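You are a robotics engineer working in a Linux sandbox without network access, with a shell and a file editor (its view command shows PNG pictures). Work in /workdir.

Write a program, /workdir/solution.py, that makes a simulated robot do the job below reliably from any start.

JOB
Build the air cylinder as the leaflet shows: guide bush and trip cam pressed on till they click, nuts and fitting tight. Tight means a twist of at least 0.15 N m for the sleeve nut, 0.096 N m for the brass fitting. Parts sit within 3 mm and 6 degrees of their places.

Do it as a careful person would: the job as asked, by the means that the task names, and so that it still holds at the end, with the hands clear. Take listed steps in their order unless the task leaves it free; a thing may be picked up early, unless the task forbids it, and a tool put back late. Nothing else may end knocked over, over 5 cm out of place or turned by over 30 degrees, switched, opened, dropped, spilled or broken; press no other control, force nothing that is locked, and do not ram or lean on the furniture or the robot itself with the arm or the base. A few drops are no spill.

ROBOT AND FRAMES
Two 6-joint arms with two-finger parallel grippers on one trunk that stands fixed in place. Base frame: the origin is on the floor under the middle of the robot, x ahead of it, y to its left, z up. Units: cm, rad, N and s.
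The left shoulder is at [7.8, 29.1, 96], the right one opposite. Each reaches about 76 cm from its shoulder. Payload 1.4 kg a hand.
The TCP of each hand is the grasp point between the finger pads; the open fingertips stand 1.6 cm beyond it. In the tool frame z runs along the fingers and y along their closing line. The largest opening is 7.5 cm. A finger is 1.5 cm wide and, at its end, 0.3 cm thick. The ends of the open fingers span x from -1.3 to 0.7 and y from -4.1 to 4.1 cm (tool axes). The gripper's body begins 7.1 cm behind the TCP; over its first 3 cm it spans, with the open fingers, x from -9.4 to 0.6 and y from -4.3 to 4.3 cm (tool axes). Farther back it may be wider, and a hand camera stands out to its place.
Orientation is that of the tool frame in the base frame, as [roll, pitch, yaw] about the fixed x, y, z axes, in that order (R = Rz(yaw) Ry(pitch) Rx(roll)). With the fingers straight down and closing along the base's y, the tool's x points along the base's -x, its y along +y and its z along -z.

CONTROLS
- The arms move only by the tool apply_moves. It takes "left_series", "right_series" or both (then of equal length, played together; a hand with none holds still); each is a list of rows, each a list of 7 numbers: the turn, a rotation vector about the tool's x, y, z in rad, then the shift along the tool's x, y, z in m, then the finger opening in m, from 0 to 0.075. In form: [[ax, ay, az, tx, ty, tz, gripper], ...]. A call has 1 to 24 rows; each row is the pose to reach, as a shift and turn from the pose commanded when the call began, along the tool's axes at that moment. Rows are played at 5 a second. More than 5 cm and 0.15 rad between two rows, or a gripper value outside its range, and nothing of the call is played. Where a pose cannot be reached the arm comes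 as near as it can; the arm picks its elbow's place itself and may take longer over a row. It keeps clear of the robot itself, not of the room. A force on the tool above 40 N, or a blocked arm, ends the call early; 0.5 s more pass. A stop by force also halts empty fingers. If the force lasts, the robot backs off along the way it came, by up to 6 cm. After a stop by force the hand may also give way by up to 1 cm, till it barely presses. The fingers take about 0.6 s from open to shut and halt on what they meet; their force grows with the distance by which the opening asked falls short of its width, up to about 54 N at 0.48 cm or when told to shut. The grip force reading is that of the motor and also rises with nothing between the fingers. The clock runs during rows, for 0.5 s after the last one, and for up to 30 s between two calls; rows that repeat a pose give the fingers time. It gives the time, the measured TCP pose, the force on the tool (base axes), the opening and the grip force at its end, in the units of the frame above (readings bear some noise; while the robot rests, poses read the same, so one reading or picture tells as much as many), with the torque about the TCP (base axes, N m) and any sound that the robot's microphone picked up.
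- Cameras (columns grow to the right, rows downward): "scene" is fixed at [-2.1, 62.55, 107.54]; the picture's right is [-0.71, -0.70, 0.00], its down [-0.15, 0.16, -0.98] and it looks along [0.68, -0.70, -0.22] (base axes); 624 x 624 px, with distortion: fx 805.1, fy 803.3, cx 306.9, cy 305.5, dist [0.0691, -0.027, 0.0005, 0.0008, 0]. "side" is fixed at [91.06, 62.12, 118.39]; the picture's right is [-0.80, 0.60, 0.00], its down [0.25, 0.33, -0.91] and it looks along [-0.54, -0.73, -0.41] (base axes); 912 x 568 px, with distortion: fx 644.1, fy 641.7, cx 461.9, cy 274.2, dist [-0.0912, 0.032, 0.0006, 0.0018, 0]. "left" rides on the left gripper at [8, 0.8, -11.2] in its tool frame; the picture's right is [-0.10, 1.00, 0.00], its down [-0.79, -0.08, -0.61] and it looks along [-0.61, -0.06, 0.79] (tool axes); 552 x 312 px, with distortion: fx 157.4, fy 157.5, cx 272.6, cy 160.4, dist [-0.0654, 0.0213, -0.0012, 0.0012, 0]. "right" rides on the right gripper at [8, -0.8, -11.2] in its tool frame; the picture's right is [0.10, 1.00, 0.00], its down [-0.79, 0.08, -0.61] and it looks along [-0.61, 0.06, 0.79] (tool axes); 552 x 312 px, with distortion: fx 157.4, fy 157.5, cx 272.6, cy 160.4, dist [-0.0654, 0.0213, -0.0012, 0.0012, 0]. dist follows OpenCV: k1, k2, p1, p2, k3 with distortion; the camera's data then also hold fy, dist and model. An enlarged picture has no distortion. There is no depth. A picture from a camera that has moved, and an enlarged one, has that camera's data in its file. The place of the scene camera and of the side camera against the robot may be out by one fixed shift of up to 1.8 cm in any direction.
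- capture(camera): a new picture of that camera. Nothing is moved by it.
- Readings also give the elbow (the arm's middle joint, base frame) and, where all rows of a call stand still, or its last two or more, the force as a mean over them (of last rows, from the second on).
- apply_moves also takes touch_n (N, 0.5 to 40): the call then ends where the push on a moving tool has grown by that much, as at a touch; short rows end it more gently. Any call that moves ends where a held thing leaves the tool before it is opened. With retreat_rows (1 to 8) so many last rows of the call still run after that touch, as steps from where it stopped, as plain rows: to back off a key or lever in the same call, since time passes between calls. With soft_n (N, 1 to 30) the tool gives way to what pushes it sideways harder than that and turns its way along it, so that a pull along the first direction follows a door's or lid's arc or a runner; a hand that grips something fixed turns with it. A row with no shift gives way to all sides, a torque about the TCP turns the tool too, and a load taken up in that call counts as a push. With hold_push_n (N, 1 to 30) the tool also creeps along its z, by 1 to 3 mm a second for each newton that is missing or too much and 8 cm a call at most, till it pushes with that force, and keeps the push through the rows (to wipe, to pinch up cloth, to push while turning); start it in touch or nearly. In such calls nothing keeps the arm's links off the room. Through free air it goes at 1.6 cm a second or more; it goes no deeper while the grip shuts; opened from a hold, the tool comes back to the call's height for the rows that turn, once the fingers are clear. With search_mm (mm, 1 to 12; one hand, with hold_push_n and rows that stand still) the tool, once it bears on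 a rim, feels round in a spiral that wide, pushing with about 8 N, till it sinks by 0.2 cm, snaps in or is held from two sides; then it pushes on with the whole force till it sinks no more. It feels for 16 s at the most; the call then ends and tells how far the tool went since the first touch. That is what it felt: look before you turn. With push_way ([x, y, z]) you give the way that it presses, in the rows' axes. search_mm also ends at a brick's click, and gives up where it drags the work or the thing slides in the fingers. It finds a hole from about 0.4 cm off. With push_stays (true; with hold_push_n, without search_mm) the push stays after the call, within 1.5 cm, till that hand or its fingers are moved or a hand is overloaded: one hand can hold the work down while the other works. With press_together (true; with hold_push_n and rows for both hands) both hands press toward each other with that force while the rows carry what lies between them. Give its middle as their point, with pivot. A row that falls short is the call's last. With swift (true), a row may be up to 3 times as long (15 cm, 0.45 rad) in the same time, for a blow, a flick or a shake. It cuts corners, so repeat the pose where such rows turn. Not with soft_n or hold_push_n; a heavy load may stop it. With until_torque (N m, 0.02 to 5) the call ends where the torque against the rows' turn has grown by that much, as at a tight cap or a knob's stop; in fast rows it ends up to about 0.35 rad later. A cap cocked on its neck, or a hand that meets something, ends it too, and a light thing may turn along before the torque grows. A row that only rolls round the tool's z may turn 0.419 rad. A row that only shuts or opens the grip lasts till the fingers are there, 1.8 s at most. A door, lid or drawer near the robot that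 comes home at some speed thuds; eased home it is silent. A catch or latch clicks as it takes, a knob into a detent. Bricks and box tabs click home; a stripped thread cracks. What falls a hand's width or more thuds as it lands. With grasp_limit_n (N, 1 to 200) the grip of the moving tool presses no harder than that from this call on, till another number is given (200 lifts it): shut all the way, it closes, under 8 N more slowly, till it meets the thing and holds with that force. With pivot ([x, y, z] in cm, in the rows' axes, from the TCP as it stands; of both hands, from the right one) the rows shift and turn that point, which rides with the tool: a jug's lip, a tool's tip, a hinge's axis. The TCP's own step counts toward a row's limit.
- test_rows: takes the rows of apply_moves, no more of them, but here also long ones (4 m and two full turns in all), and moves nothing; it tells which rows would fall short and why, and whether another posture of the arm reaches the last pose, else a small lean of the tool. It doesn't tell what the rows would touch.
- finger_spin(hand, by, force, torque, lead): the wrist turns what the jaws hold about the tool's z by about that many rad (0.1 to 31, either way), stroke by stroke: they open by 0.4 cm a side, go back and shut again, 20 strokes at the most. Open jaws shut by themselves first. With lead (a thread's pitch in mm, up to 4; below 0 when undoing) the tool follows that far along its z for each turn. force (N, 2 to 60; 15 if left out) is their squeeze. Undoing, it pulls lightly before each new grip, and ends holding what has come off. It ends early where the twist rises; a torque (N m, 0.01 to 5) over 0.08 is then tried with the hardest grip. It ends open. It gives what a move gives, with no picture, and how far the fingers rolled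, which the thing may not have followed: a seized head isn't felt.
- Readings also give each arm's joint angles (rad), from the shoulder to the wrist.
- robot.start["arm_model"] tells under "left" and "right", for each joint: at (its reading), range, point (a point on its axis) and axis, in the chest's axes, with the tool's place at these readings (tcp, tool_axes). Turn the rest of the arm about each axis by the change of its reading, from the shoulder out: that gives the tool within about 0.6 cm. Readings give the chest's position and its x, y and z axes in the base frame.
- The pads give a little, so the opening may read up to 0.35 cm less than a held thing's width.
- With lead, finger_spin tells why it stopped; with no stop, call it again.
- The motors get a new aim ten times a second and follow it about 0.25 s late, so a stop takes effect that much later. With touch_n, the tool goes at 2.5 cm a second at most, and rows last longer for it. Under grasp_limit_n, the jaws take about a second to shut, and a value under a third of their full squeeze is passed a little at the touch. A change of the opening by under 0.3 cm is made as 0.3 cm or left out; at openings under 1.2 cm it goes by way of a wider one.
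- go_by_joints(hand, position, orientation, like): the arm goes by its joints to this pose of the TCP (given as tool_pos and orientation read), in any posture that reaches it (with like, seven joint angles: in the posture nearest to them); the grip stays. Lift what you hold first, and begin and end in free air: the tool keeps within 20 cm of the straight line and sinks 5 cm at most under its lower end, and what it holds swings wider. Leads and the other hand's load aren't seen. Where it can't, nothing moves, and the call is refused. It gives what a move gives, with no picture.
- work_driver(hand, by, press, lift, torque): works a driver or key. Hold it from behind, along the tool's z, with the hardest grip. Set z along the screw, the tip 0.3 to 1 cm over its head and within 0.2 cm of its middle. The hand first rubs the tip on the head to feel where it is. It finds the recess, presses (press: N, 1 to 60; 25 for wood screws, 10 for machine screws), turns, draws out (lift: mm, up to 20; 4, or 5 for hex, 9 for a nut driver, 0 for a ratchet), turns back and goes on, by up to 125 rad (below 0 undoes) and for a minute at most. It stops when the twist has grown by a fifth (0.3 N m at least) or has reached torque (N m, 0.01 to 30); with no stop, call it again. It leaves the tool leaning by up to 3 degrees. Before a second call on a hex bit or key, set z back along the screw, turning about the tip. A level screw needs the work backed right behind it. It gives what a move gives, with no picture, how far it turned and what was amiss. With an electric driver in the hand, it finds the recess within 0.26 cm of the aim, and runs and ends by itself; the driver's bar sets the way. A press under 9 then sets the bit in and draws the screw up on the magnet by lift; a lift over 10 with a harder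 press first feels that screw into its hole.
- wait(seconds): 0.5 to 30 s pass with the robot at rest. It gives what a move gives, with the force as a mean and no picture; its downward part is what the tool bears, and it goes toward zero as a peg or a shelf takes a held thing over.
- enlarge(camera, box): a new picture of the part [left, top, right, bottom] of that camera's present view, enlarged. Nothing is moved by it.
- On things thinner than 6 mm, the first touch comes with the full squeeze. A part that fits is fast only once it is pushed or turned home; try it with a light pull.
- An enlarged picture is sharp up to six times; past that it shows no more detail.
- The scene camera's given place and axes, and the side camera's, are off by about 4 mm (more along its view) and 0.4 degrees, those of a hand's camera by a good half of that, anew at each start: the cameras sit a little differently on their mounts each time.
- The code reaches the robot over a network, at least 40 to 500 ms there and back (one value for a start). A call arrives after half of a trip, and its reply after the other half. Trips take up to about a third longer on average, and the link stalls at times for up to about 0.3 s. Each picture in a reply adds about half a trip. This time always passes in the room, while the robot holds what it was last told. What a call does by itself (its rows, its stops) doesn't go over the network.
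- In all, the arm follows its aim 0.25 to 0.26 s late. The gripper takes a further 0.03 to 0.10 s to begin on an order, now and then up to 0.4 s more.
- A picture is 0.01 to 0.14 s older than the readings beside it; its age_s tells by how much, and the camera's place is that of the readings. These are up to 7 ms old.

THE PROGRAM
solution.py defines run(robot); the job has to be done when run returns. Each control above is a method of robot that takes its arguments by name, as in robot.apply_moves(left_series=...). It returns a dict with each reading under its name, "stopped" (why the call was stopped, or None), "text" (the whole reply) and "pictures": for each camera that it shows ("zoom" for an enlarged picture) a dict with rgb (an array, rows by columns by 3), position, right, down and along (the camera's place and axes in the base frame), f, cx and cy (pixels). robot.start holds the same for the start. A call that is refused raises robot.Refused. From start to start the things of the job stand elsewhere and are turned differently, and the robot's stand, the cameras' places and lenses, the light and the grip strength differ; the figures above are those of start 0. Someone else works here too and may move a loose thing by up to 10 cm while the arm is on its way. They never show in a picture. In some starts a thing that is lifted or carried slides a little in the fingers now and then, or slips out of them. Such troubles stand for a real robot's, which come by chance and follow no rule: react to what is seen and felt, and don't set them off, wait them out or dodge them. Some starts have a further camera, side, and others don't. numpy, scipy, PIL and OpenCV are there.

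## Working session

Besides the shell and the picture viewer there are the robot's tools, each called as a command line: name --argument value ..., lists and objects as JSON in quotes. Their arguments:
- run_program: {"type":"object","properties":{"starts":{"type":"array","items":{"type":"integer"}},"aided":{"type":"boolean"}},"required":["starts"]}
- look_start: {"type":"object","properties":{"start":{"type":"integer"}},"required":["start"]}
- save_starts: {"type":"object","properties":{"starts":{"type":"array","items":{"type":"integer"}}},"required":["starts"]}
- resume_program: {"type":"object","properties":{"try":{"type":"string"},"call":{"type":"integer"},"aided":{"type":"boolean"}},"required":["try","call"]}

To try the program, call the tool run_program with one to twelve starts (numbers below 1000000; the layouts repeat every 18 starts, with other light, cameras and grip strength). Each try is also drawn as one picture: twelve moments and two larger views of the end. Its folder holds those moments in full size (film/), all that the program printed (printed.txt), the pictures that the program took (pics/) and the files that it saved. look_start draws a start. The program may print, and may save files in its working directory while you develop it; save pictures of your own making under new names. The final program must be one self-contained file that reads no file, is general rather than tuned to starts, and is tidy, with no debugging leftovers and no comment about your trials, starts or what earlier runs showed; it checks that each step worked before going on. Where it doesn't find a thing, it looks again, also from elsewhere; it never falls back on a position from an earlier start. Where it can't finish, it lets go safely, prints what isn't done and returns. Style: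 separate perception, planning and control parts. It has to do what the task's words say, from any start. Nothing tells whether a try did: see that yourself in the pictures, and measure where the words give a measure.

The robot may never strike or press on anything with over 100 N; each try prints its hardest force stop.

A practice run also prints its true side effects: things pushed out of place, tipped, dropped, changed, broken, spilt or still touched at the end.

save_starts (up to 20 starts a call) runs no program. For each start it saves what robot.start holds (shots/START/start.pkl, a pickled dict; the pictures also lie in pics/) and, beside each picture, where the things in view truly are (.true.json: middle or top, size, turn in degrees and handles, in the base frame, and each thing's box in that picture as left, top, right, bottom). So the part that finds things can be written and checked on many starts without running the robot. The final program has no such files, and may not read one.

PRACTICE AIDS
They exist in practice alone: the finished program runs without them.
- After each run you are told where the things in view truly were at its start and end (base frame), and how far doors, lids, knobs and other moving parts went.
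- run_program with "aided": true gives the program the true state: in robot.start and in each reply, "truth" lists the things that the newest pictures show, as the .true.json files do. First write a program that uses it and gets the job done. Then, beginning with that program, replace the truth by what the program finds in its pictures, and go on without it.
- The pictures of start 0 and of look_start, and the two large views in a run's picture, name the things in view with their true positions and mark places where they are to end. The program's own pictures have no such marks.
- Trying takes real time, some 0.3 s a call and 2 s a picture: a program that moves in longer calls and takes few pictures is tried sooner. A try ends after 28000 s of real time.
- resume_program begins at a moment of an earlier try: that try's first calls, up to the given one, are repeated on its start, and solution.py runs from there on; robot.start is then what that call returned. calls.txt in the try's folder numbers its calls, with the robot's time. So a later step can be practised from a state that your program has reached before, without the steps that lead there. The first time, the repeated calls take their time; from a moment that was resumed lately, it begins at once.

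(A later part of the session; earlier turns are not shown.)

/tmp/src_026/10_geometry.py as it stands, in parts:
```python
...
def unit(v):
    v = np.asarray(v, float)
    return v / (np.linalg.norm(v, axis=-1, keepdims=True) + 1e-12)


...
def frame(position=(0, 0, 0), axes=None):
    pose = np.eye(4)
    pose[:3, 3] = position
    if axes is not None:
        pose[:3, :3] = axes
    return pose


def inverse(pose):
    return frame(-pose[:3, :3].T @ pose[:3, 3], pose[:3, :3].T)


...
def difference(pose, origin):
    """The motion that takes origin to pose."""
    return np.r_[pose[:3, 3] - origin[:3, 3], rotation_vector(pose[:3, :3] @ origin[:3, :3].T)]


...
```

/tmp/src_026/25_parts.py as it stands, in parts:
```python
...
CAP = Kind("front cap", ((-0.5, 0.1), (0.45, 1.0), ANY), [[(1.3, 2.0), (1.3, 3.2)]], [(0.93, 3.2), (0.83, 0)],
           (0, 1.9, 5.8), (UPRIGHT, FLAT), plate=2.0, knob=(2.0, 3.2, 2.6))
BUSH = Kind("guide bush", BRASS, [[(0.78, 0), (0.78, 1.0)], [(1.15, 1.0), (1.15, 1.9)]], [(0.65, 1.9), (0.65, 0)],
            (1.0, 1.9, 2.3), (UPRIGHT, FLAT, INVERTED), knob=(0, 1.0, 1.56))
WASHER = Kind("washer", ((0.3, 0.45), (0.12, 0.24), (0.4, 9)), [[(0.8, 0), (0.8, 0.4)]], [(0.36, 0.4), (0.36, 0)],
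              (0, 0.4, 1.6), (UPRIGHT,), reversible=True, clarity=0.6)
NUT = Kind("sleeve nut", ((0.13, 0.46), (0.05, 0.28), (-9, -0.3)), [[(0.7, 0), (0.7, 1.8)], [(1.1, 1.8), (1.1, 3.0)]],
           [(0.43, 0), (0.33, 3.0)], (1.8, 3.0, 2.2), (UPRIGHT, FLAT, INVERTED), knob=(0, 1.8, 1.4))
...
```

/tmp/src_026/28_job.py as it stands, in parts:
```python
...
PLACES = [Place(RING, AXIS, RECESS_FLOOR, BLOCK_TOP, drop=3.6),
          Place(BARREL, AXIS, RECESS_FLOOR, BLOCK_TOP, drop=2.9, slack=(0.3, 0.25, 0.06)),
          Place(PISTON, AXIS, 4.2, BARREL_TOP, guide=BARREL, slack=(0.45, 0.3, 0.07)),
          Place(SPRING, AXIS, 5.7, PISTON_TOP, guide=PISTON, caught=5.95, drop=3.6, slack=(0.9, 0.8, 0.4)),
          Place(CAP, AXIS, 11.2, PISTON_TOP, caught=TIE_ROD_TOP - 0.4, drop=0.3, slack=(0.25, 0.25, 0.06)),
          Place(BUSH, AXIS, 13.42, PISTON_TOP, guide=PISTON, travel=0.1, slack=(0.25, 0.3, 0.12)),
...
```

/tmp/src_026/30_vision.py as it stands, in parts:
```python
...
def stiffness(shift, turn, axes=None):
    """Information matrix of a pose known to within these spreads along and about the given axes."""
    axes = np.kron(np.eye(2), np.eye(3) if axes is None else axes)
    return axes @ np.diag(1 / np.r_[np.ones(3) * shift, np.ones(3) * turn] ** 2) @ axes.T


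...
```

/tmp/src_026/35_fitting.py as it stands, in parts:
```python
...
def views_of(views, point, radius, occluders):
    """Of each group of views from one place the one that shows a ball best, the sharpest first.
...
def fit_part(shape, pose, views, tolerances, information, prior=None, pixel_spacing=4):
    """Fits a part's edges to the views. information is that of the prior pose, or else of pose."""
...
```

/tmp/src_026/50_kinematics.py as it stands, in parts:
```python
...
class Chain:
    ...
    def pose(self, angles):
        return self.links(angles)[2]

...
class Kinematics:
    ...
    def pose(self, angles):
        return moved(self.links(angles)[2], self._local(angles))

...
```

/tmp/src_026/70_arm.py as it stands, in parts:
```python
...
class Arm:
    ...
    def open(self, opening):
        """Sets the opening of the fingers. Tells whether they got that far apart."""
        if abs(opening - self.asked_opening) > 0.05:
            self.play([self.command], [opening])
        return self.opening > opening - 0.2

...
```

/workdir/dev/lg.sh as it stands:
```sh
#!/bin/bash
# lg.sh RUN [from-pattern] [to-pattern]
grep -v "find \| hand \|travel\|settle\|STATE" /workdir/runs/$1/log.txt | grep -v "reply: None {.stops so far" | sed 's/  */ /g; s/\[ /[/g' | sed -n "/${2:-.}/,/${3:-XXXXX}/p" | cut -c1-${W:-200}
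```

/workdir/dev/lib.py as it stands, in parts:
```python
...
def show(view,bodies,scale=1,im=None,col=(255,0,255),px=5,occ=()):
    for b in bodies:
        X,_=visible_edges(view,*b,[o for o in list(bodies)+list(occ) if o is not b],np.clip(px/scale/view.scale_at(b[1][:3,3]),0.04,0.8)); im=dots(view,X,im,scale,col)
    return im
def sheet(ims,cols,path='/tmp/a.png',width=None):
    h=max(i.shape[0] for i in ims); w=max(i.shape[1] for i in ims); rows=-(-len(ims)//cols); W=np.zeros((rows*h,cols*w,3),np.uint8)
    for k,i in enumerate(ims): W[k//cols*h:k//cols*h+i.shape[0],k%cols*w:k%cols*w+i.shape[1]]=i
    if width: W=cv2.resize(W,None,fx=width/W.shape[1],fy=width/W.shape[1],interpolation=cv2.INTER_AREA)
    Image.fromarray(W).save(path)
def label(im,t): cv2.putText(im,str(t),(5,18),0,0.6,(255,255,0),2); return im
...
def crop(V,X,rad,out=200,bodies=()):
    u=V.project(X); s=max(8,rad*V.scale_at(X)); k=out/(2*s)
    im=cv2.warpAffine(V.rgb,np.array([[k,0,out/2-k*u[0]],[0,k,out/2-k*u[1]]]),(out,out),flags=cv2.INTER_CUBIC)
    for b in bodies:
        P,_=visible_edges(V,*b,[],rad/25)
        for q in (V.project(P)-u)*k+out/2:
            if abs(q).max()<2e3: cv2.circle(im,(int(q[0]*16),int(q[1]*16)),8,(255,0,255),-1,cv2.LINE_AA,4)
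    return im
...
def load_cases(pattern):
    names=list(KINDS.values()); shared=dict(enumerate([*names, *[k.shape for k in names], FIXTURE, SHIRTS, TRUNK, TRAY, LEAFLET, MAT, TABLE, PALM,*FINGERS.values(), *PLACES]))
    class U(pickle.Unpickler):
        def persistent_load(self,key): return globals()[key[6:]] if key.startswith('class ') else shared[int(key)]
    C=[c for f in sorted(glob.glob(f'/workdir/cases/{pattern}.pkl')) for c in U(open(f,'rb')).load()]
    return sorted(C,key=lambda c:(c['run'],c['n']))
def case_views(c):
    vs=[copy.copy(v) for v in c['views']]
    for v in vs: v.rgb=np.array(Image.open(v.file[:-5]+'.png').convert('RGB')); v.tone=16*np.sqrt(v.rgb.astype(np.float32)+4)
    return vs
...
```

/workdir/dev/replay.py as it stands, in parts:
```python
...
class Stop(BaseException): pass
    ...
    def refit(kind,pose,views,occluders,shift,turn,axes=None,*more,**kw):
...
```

```bash
cd /workdir && export OMP_NUM_THREADS=1 OPENBLAS_NUM_THREADS=1 && cat > /tmp/v98.py <<'EOF'
exec(open('/workdir/dev/lib.py').read())
C=[c for c in load_cases('026_start98_15') if c['who']=='lying']
seen=set(); ims=[]
for c in C:
    if c['n'] in seen or len(seen)>1: continue
    seen.add(c['n'])
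    vs=views_of(case_views(c),c['pose'][:3,3],2,c['occluders'])
    true=frame((-2.2,-2.2,15.1))
    for v in vs:
        bodies=[(NUT.shape,true),(CAP.shape,PLACES[4].pose),(BUSH.shape,PLACES[5].pose),(WASHER.shape,PLACES[9].pose)]
        im=show(v,bodies,scale=1.3,px=9); ims.append(label(im,f"{c['n']} {v.camera}"))
        f=fit_part(NUT.shape,true,[v],(0.3,0.2,0.1,0.05),stiffness(0.3,0.005))
        print(c['n'],v.camera,v.eye,'ray',unit(true[:3,3]-v.eye),'fit-true',difference(f.pose,true),f.share)
sheet(ims,2,width=1500)
EOF
python3 /tmp/v98.py
```

```text
1350 right [ -7.468 -12.9    28.593] ray [ 0.293  0.594 -0.749] fit-true [-0.02   0.134  0.113  0.003 -0.005  0.   ] 0.6225839465906372
1350 scene [-40.36  -49.264  78.966] ray [ 0.433  0.535 -0.725] fit-true [ 0.294  0.29  -0.102 -0.004  0.001  0.   ] 0.6264050026876733
1379 right [ -7.211 -13.082  28.712] ray [ 0.276  0.6   -0.751] fit-true [-0.014  0.075 -0.17  -0.004 -0.001 -0.   ] 0.6377911709833971
1379 scene [-40.36  -49.264  78.966] ray [ 0.433  0.535 -0.725] fit-true [ 0.228  0.214 -0.324 -0.003  0.001  0.   ] 0.6269389651637547
```

View /tmp/a.png

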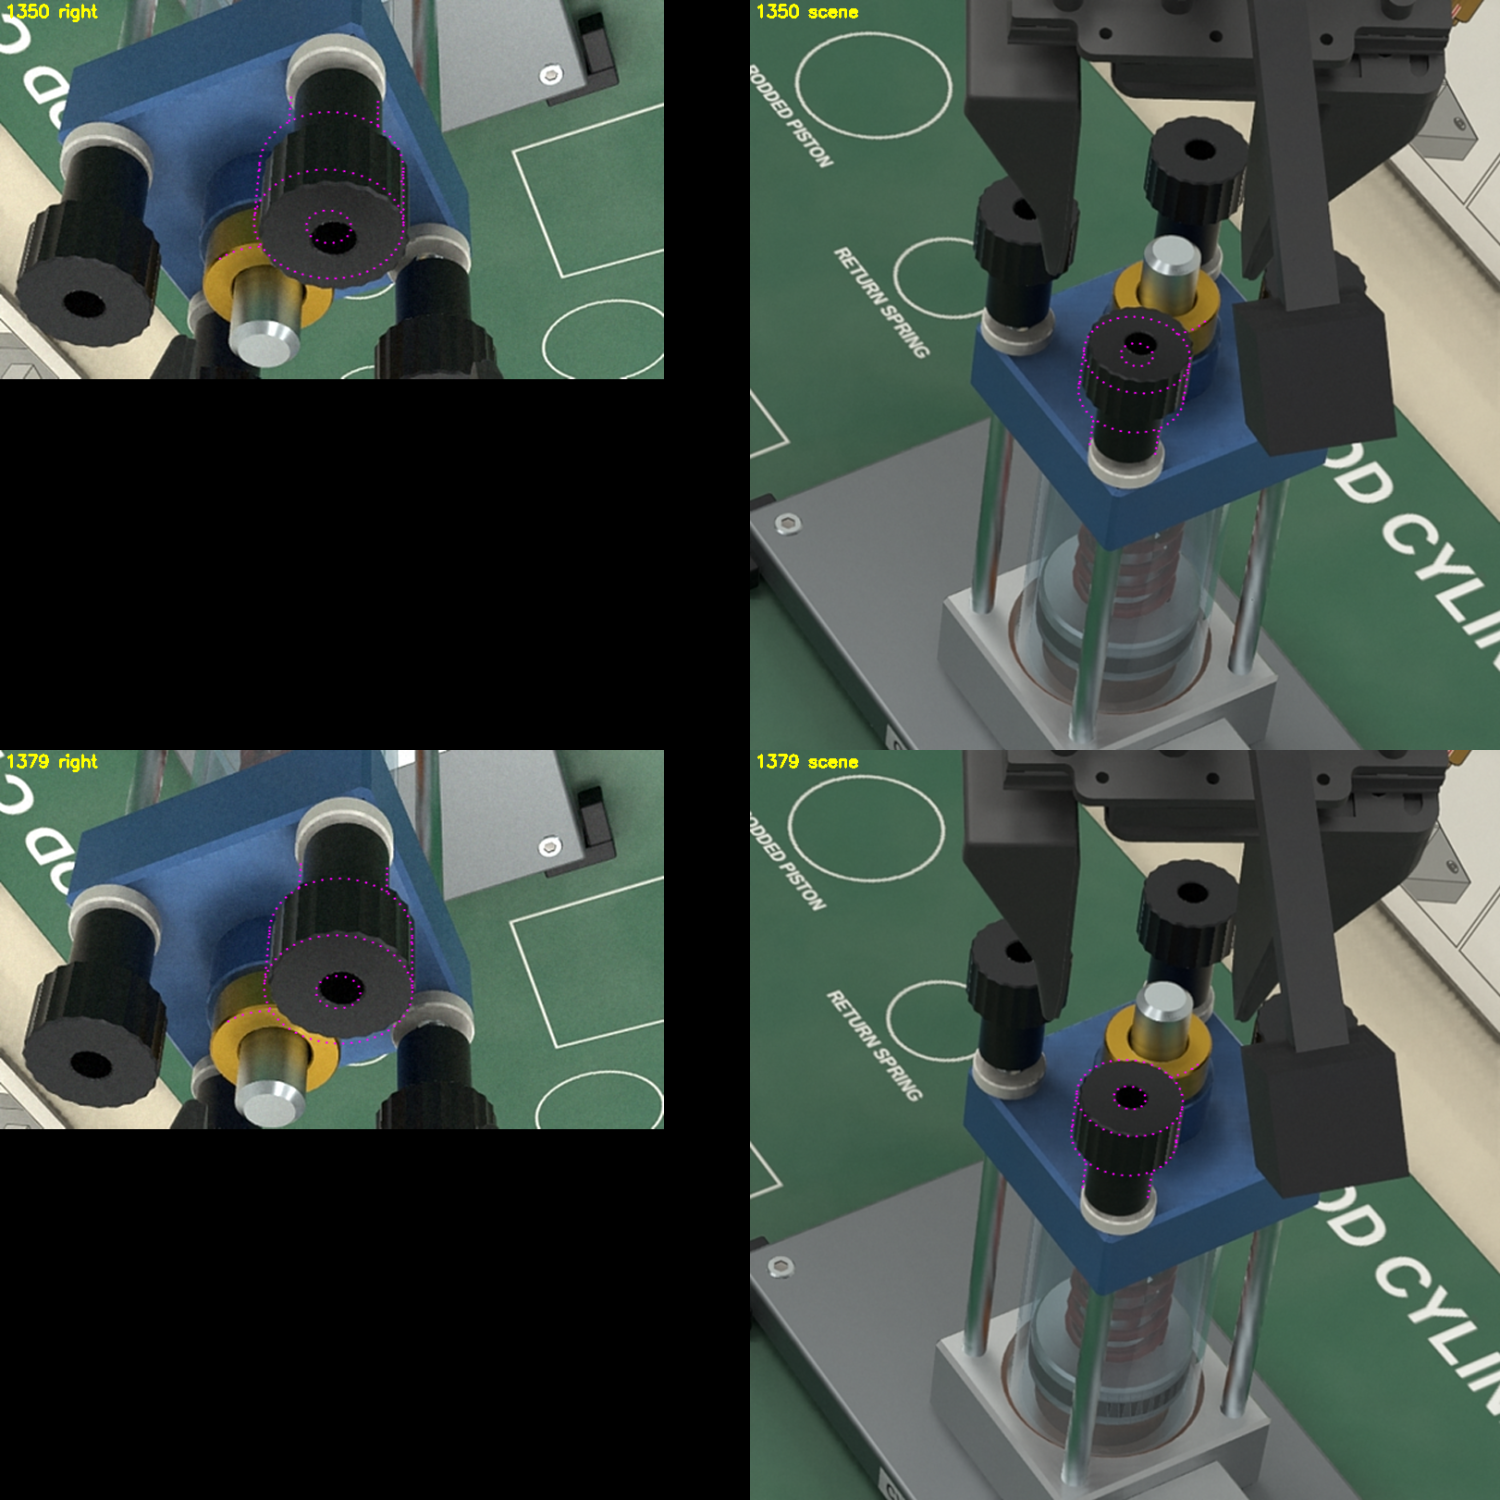

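```bash
cd /workdir && W=210 dev/lg.sh 026_start99 "STEP 1 " "STEP 2 " | grep -v " check "; grep "find buffer" runs/026_start99/log.txt | cut -c1-260; grep -n "force" runs/026_start99/log.txt | grep reply | cut -c1-300
```

```text
 319 51 #55 STEP 1 put in a buffer ring
 319 51 #55 misfit buffer ring 55.65 
 426 51 #55 PLAN buffer ring 9.0 [r t50 l50 r2 c0.4 at [1.8 13.8 0.5]] [r t50 l50 r2 c1.2 at [0. -6.2 3.6]]
 467 92 #62 lying buffer ring merit 0.90 [-0.009 0.011 -0.002 0.006 0.01 0.001] 
 475 101 #66 grip width 3.06 of 3.20 force 5.1
 496 110 #73 held buffer ring merit 1.16 n 588 [0.016 0.021 0.224 -0.003 0.003 0.003] 
 510 116 #81 lying buffer ring merit 1.23 [-0.03 0.006 -0.045 0.008 -0.007 0.001] 
 510 116 #81 misfit buffer ring 25.23 
 591 116 #81 PLAN buffer ring 3.8 [r t47 l-48 r2 c1.3 at [-0. -6.3 3.7]] [r t47 l-47 r12 c2.3 at [0. 0. 4.6]]
 617 144 #86 lying buffer ring merit 1.05 [0.021 0.001 -0.007 -0.006 -0.004 0. ] 
 621 149 #88 grip width 3.13 of 3.20 force 2.8
 647 161 #95 held buffer ring merit 0.95 n 668 [0.022 0.018 -0.062 0.009 0.003 0.01 ] 
 655 166 #96 reply: stopped in row 13 (right hand): the held thing left the tool; the commanded pose is now the measured one {}
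 667 168 #100 held buffer ring merit 0.34 n 353 [-0.321 0.166 -0.14 -0.003 0.016 -0.003] 
 669 168 #100 held buffer ring merit 0.44 n 361 [-0.234 0.123 -0.411 -0.349 -0.457 -0.391] 
 681 172 #101 reply: stopped in row 6 (right hand): the force on the tool changed by as much as was asked; the commanded pose now lies on the row's line, as far along as the tool got {}
 691 172 #105 held buffer ring merit 0.27 n 456 [0.18 -0.089 -0.076 0.021 -0.005 0.023] 
 693 172 #105 held buffer ring merit 0.30 n 284 [-0.708 0.263 -0.417 -0.119 -0.129 -0.132] 
 693 172 #105 centre [0.15 -0.113 1.939]
 731 183 #114 held buffer ring merit 0.44 n 294 [-0.207 0.307 -0.148 0.002 -0.027 0.001] 
 738 183 #114 held buffer ring merit 0.72 n 203 [-0.905 0.14 -0.491 0.041 -0.177 0.039] 
 738 183 #114 centre [-0.338 0.269 -0.003]
 794 195 #123 held buffer ring merit 0.39 n 198 [-0.012 0.046 -0.176 -0.01 -0.008 -0.016] 
 799 195 #123 held buffer ring merit 0.53 n 88 [-0.416 -0.617 -1.219 0.248 0.377 0.423] 
 799 195 #123 centre [-0.501 0.513 0.646]
 813 200 #124 reply: stopped in row 2 (right hand): the force on the tool passed its limit at 51 N (the readings are from after the stop); the commanded pose is now the measured one {}
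 826 200 #128 held buffer ring merit 0.33 n 192 [-0.206 0.064 -0.077 0.005 -0.012 0.006] 
 834 200 #128 held buffer ring merit 0.35 n 184 [-0.195 0.052 -0.136 -0.043 -0.078 -0.076] 
 834 200 #128 insert 0 miss [-0.573 0.605 1.028] tilt 0.14 F [-3.4, 2.1, 9.6]
 856 208 #129 SETBACK the buffer ring has moved in the fingers 
 857 208 #129 FROM HAND buffer ring spills [r t11 l-58 r2 c0.0 at [5. -22.5 2. ]]
 891 208 #129 SETBACK no free way for the right arm 
 893 208 #129 FROM HAND buffer ring spills [r t11 l-58 r2 c0.0 at [5. -22.5 2. ]]
 965 228 #130 reply: stopped in row 9 (right hand): the held thing left the tool; the commanded pose is now the measured one {}
 968 230 #131 SETBACK the buffer ring slipped out of the fingers 
1135 281 #184 SETBACK no buffer ring is to be seen 
1304 350 #236 SETBACK no buffer ring is to be seen 
1488 430 #288 SETBACK no buffer ring is to be seen 
1641 503 #340 misfit buffer ring 3.12 
1840 503 #340 PLAN buffer ring 10.0 [r t35 l-52 r2 c5.5 at [-0.1 0.1 4.5]] [r t52 l-52 r12 c4.0 at [0. 0. 4.6]]
1880 546 #346 lying buffer ring merit 1.07 [0.05 -0.041 -0.466 -0.283 -0.077 0.001] 
1882 549 #347 misfit buffer ring 0.30 IN
1882 549 #347 STEP 2 put in a barrel
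 149   51 #55 find buffer ring False [(1.17, [1.8, 13.8, 0.5], [-0.0, 0.0, 1.0])]
1122  281 #184 find buffer ring False [(0.15, [0.3, -0.3, 3.1], [-0.3, 0.8, 0.5]), (0.12, [-0.7, -0.2, 3.1], [0.0, -0.9, 0.5]), (0.09, [0.5, -0.9, 2.6], [-0.5, 0.9, -0.0])]
1135  281 #184 find buffer ring True [(0.58, [-0.1, 0.1, 4.2], [-0.1, 0.3, -1.0])]
1292  350 #236 find buffer ring False [(0.13, [0.3, 0.7, 3.4], [-0.6, 0.4, 0.7]), (0.11, [-1.3, 0.9, 3.1], [-0.6, 0.6, 0.5])]
1304  350 #236 find buffer ring True [(0.57, [-0.2, 0.1, 4.2], [0.0, -0.3, 0.9])]
1472  430 #288 find buffer ring False [(0.14, [0.4, 0.3, 3.4], [-0.7, 0.4, 0.6]), (0.07, [-0.0, 1.2, 2.6], [0.1, 1.0, 0.0])]
1488  430 #288 find buffer ring True [(0.6, [-0.1, 0.1, 4.2], [0.0, -0.3, 0.9])]
1625  503 #340 find buffer ring False [(0.15, [-0.0, 0.0, 3.6], [-0.4, -0.4, 0.8]), (0.11, [-1.0, 0.2, 4.1], [-0.2, -0.2, 1.0]), (0.1, [0.3, -0.8, 2.8], [-0.9, 0.4, 0.3])]
1641  503 #340 find buffer ring True [(0.6, [-0.1, 0.1, 4.2], [0.1, -0.3, 1.0])]
66: 681  172 #101    reply: stopped in row 6 (right hand): the force on the tool changed by as much as was asked; the commanded pose now lies on the row's line, as far along as the tool got {}
90: 813  200 #124    reply: stopped in row 2 (right hand): the force on the tool passed its limit at 51 N (the readings are from after the stop); the commanded pose is now the measured one {}
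```

```bash
cd /workdir && export OMP_NUM_THREADS=1 OPENBLAS_NUM_THREADS=1 && cat > /tmp/h98.py <<'EOF'
exec(open('/workdir/dev/lib.py').read())
C=[c for c in load_cases('026_start98_13') if c['who']=='held']
ims=[]
for c in C:
    if np.max(c['shift'])<0.5: continue
    vs=case_views(c); hand=[v for v in vs if v.camera==c['side']]
    T=inverse(c['tool'])
    fit,m=refit(c['kind'],c['pose'],hand,c['occluders'],c['shift'],c['turn'],c['axes'])
    fit2,m2=refit(c['kind'],fit.pose,vs,c['occluders'],(0.25,0.1,0.25),(0.03,0.1,0.03),c['axes'],0.02)
    print(c['n'],'was %.2f'%c['merit'],difference(T@c['fit'],T@c['pose']),'| hand %.2f'%m,difference(T@fit.pose,T@c['pose']),'| all %.2f'%m2,difference(T@fit2.pose,T@c['pose']),'in tool',(T@fit2.pose)[:3,3])
    for v in views_of(vs,fit2.pose[:3,3],2,c['occluders']): ims.append(label(crop(v,fit2.pose[:3,3],3,300,[(c['kind'].shape,fit2.pose)]),c['n']))
sheet(ims,4)
EOF
python3 /tmp/h98.py
```

```text
1043 was 0.90 [-0.037  0.064  0.461  0.033  0.238 -0.052] | hand 0.90 [-0.037  0.064  0.461  0.033  0.238 -0.052] | all 1.00 [-0.061  0.04   0.454  0.014  0.207 -0.02 ] in tool [0.581 0.021 1.613]
1119 was 0.73 [-0.565 -0.177 -0.441 -0.007 -0.133  0.007] | hand 0.99 [-0.128 -0.007  1.117  0.003 -0.035  0.007] | all 0.78 [-0.318  0.051  1.335  0.023 -0.05  -0.025] in tool [-0.247  0.051  2.263]
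1124 was 0.61 [ 0.067 -0.007  0.094 -0.005  0.037  0.012] | hand 0.93 [-0.753 -0.207 -0.646 -0.026 -0.196  0.04 ] | all 0.81 [-0.685 -0.212 -0.732 -0.024 -0.196  0.038] in tool [-0.215 -0.2    0.12 ]
1142 was 0.59 [-0.171 -0.118  0.335 -0.016 -0.225  0.048] | hand 0.84 [-0.688 -0.033  0.997 -0.014 -0.227  0.047] | all 0.80 [-0.837  0.004  1.276 -0.004 -0.19   0.032] in tool [-0.304  0.012  2.223]
```

View /tmp/a.png

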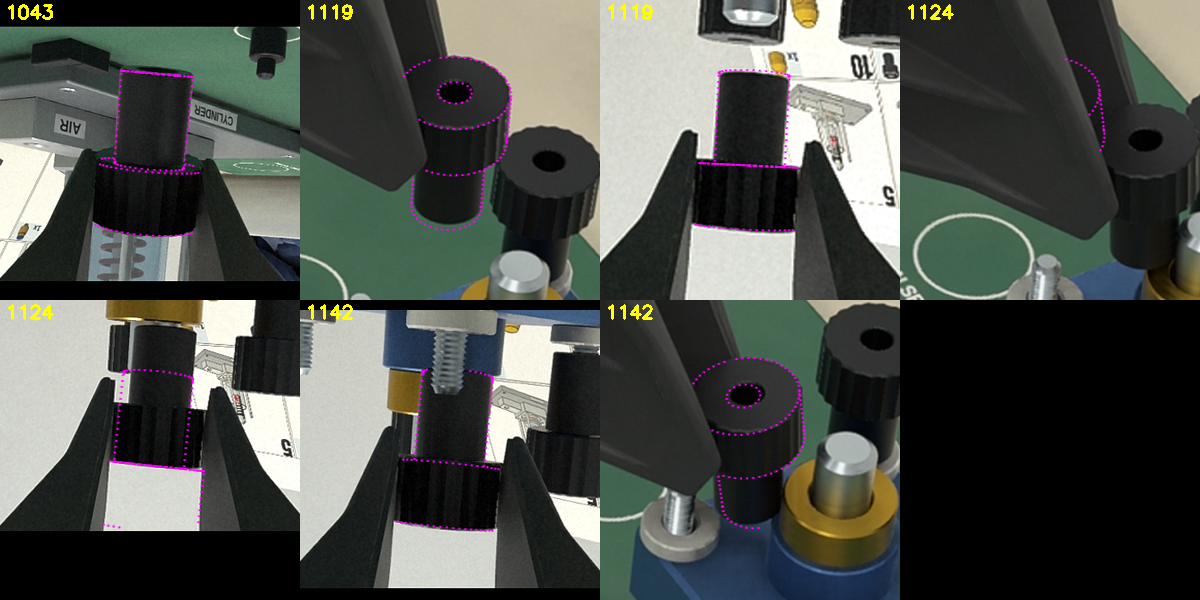

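```bash
cd /workdir && ls src && wc -l src/* && cat src/87_fastening.py
```

```text
00_head.py
10_geometry.py
20_kit.py
25_parts.py
27_hand.py
28_job.py
30_vision.py
35_fitting.py
37_finding.py
38_room.py
39_scene.py
50_kinematics.py
55_paths.py
58_viewpoints.py
60_grasps.py
62_turning.py
70_arm.py
75_eyes.py
80_survey.py
85_handling.py
87_fastening.py
90_job.py
    19 src/00_head.py
   248 src/10_geometry.py
    82 src/20_kit.py
    83 src/25_parts.py
    40 src/27_hand.py
    42 src/28_job.py
   263 src/30_vision.py
    95 src/35_fitting.py
   218 src/37_finding.py
    26 src/38_room.py
   102 src/39_scene.py
   180 src/50_kinematics.py
   145 src/55_paths.py
    42 src/58_viewpoints.py
   314 src/60_grasps.py
    88 src/62_turning.py
   202 src/70_arm.py
   152 src/75_eyes.py
   153 src/80_survey.py
   215 src/85_handling.py
   170 src/87_fastening.py
   147 src/90_job.py
  3026 total


# =============================================================================================
# Control: pressing and screwing
# =============================================================================================

class Wrench:
    """A hand that screws a part on, stroke by stroke.

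    height is how far the part should still be above its place, and turned how far the fingers have
    taken it round.
    """

    STRAY = 0.5

    def __init__(self, stroke, part):
        self.stroke, self.part, self.arm = stroke, part, stroke.hold.arm
        shift = part.pose[:3, 3] - part.place.pose[:3, 3]
        self.centre = part.place.pose[:3, 3] + np.clip(shift, -0.1, 0.1) * [1, 1, 0]
        self.seated_tool = shifted(stroke.hold.tool, self.centre - stroke.hold.station.pose[:3, 3])
        self.height = float(np.clip(shift[2], 0, part.place.travel))
        self.loose, self.angle, self.turned = self.height > part.place.travel - 0.15, 0.0, 0.0

    def tool(self, angle, push=0.0):
        return turned(shifted(self.seated_tool, Z_AXIS * (self.height - push)), rotation(Z_AXIS * angle), self.centre)

    def arc(self, end, step, push=0.0):
        """Poses on the way round to an angle, a step apart; closer where the joints could else not follow."""
        angles = np.linspace(self.angle, end, 40)
        joints = self.arm.kinematics.rough_angles(np.array([self.tool(angle) for angle in angles]))[:, :4]
        way = np.cumsum(np.r_[0, np.maximum(1.3 * np.abs(np.diff(joints, axis=0)).max(1), np.abs(np.diff(angles)))])
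        angles = np.interp(np.linspace(0, way[-1], int(way[-1] / step) + 2), way, angles)
        return [self.tool(angle, push) for angle in angles[1:-1]] + [self.tool(end)]

    def measure_angle(self):
        middle = (self.stroke.start + self.stroke.end) / 2
        self.angle = middle + difference(self.arm.pose, self.tool(middle))[5]

    def regrip(self, angle):
        """Opens the fingers, swings to an angle and grips. That is done gently while the part may still come off its
        thread, step by step if the hand has strayed in the last stroke, and else in one go."""
        arm, stroke, gently = self.arm, self.stroke, self.loose and self.turned < 1.5
        if gently or norm(difference(arm.pose, self.tool(self.angle))[:3]) > self.STRAY:
            arm.open(stroke.opening)
            if self.turned or not gently:
                arm.glide(*self.arc(angle, 0.1))
                arm.settle(self.tool(angle), (0.12, 0.12, 0.15))
            gripped = arm.shut(20 if gently else HARDEST, stroke.hold.width)
        else:
            way = [arm.command, *arm.commands_through(self.arc(angle, 0.25), 3.0, 0.3)]
            gripped = arm.shut(HARDEST, stroke.hold.width, way + way[-1:] * 4, stroke.opening, swift=True)
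        self.measure_angle()
        if not gripped or arm.opening > stroke.hold.width + 0.2:
            raise Setback(f"the fingers did not close on the {self.part.kind.name}")

    def turn(self, start, torque, most=np.inf):
        """Makes one stroke from an angle, of at most so much. Gives its length and whether the torque ended it."""
        self.regrip(start)
        start, push = self.angle, 0.25 if self.loose and self.turned < 4 else 0.12
        self.arm.glide(*self.arc(max(self.stroke.end, start - most), 0.135, push), turn_step=0.149, until_torque=torque)
        self.measure_angle()
        length, stop = max(0.0, start - self.angle), self.arm.stop
        self.turned, self.height = self.turned + length, max(0.0, self.height - length * PITCH / (2 * np.pi))
        note("turn", "%.2f total %.1f height %.2f" % (length, self.turned, self.height), "limit %.2f" % torque, bool(stop), "off", difference(self.arm.pose, self.tool(self.angle))[:3], "F", self.arm.reading("wrist_force"), "T", self.arm.reading("torque"), trace_truth(self.part.kind, self.part.pose, self.arm))
        if stop and "torque" not in stop and "out of reach" not in stop:
            raise Setback(f"a stroke on the {self.part.kind.name} was stopped")
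        return length, "torque" in stop

    def let_go(self):
        self.arm.open(self.stroke.opening)
        self.arm.glide(*self.arc(0.0, 0.135), turn_step=0.149)


class Fastener:
    """Presses and screws home the parts that rest in their places."""

    STRADDLE, SHORT, GUARD_TORQUE, EARLY = 1.5, 0.08, 0.12, 0.45

    def __init__(self, rig, scene, handler, inspector):
        self.rig, self.scene, self.handler, self.inspector = rig, scene, handler, inspector

    def see_in_place(self, hold, part):
        """Finds a part from over a hold. One that isn't fast yet, and has left its place, is loose again."""
        place = part.place
        poses = [part.pose] + [pose for pose in (place.rest, place.pose) if abs(pose[2, 3] - part.pose[2, 3]) > 0.3]
        if part.fast:
            self.inspector.look(hold.arm, part, poses)
            return
        part.place = None
        self.handler.see_under(hold, part, poses)
        if place.misfit(part.pose) > 2:
            raise Setback(f"the {part.kind.name} has left its place")
        part.place = place

    def press(self, part):
        """Presses a part down, harder and harder, till it clicks."""
        hold, clicks = pressing_hold(part.place, self.rig.arms, self.scene.bodies(part)), self.rig.clicks
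        if not hold:
            raise Setback(f"no hand can press the {part.kind.name}")
        with self.handler.visit(hold) as arm:
            self.see_in_place(hold, part)
            tool = shifted(hold.tool, (part.pose - hold.station.pose)[:3, 3])
            top = part.pose[:3, 3] + Z_AXIS * part.kind.height / 2
            self.handler.reach(hold, tool, (0.07, 0.07, 0.15))
            arm.open(self.STRADDLE if part.kind is BUSH else 0.3)
            arm.glide(shifted(tool, -Z_AXIS * 0.35), step=0.2)
            arm.bear_down(top, (14, 18, 22, 26, 30))
            arm.glide(tool)
            if self.rig.clicks <= clicks:
                raise Setback(f"the {part.kind.name} does not click")
        part.pose, part.fast = part.place.pose, True
        self.see_in_place(hold, part)

    @contextlib.contextmanager
    def wrench_on(self, part):
        """Puts a hand round a threaded part; afterwards takes it off and sees the part."""
        height = np.clip(part.pose[2, 3] - part.place.pose[2, 3], 0.15, part.place.travel)
        stroke = best_stroke(part.place, height, self.rig.arms, self.scene.bodies(part))
        if not stroke:
            raise Setback(f"no hand can turn the {part.kind.name}")
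        note("STROKE", describe(stroke.hold), "%.2f %.2f" % (stroke.start, stroke.end))
        with self.handler.visit(stroke.hold):
            self.see_in_place(stroke.hold, part)
            wrench = Wrench(stroke, part)
            self.handler.reach(stroke.hold, wrench.tool(0.0), (0.1, 0.1, 0.15))
            try:
                yield wrench
            finally:
                wrench.let_go()
                part.pose = shifted(part.place.pose, Z_AXIS * wrench.height)
        self.see_in_place(stroke.hold, part)

    @staticmethod
    def check_height(part, most):
        if part.pose[2, 3] - part.place.pose[2, 3] > most:
            raise Setback(f"the {part.kind.name} has not gone down")
        part.fast = True

    def run_down(self, part):
        """Screws a nut on till it is about to bear, since one that bears alone would tip the cap."""
        with self.wrench_on(part) as wrench:
            early_stops = 0
            while wrench.height > self.SHORT + 0.005 and early_stops < 3:
                length, stopped = wrench.turn(wrench.stroke.start, self.GUARD_TORQUE * (1 + early_stops / 2),
                                              (wrench.height - self.SHORT) * 2 * np.pi / PITCH)
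                if stopped and wrench.height < 0.2:
                    break
                early_stops = early_stops + 1 if length < self.EARLY else 0
        self.check_height(part, 0.25)

    def tighten(self, part):
        """Screws a part on till the twist stops two strokes running. Gives how far it went.

        Where no stop comes though the part must be down, the fingers slip first, and less twist is asked.
        """
        with self.wrench_on(part) as wrench:
            stroke, stops, slipped = wrench.stroke, 0, 0
            enough = (wrench.height / PITCH + 1) * 2 * np.pi
            for _ in range(int(enough / (stroke.start - stroke.end)) + 12):
                start = max(stroke.end + 0.8, (stroke.start + stroke.end) / 2) if stops else stroke.start
                torque = part.place.twist * (2.2, 1.6, 1.15)[min(slipped // 2, 2)]
                length, stopped = wrench.turn(min(start, stroke.start), torque)
                slipped += wrench.turned > enough and not stopped
                stops = stops + 1 if stopped and length < self.EARLY else int(stopped)
                if stops == 2:
                    break
            else:
                raise Setback(f"the {part.kind.name} does not get tight")
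        self.check_height(part, 0.17)
        return wrench.turned
```

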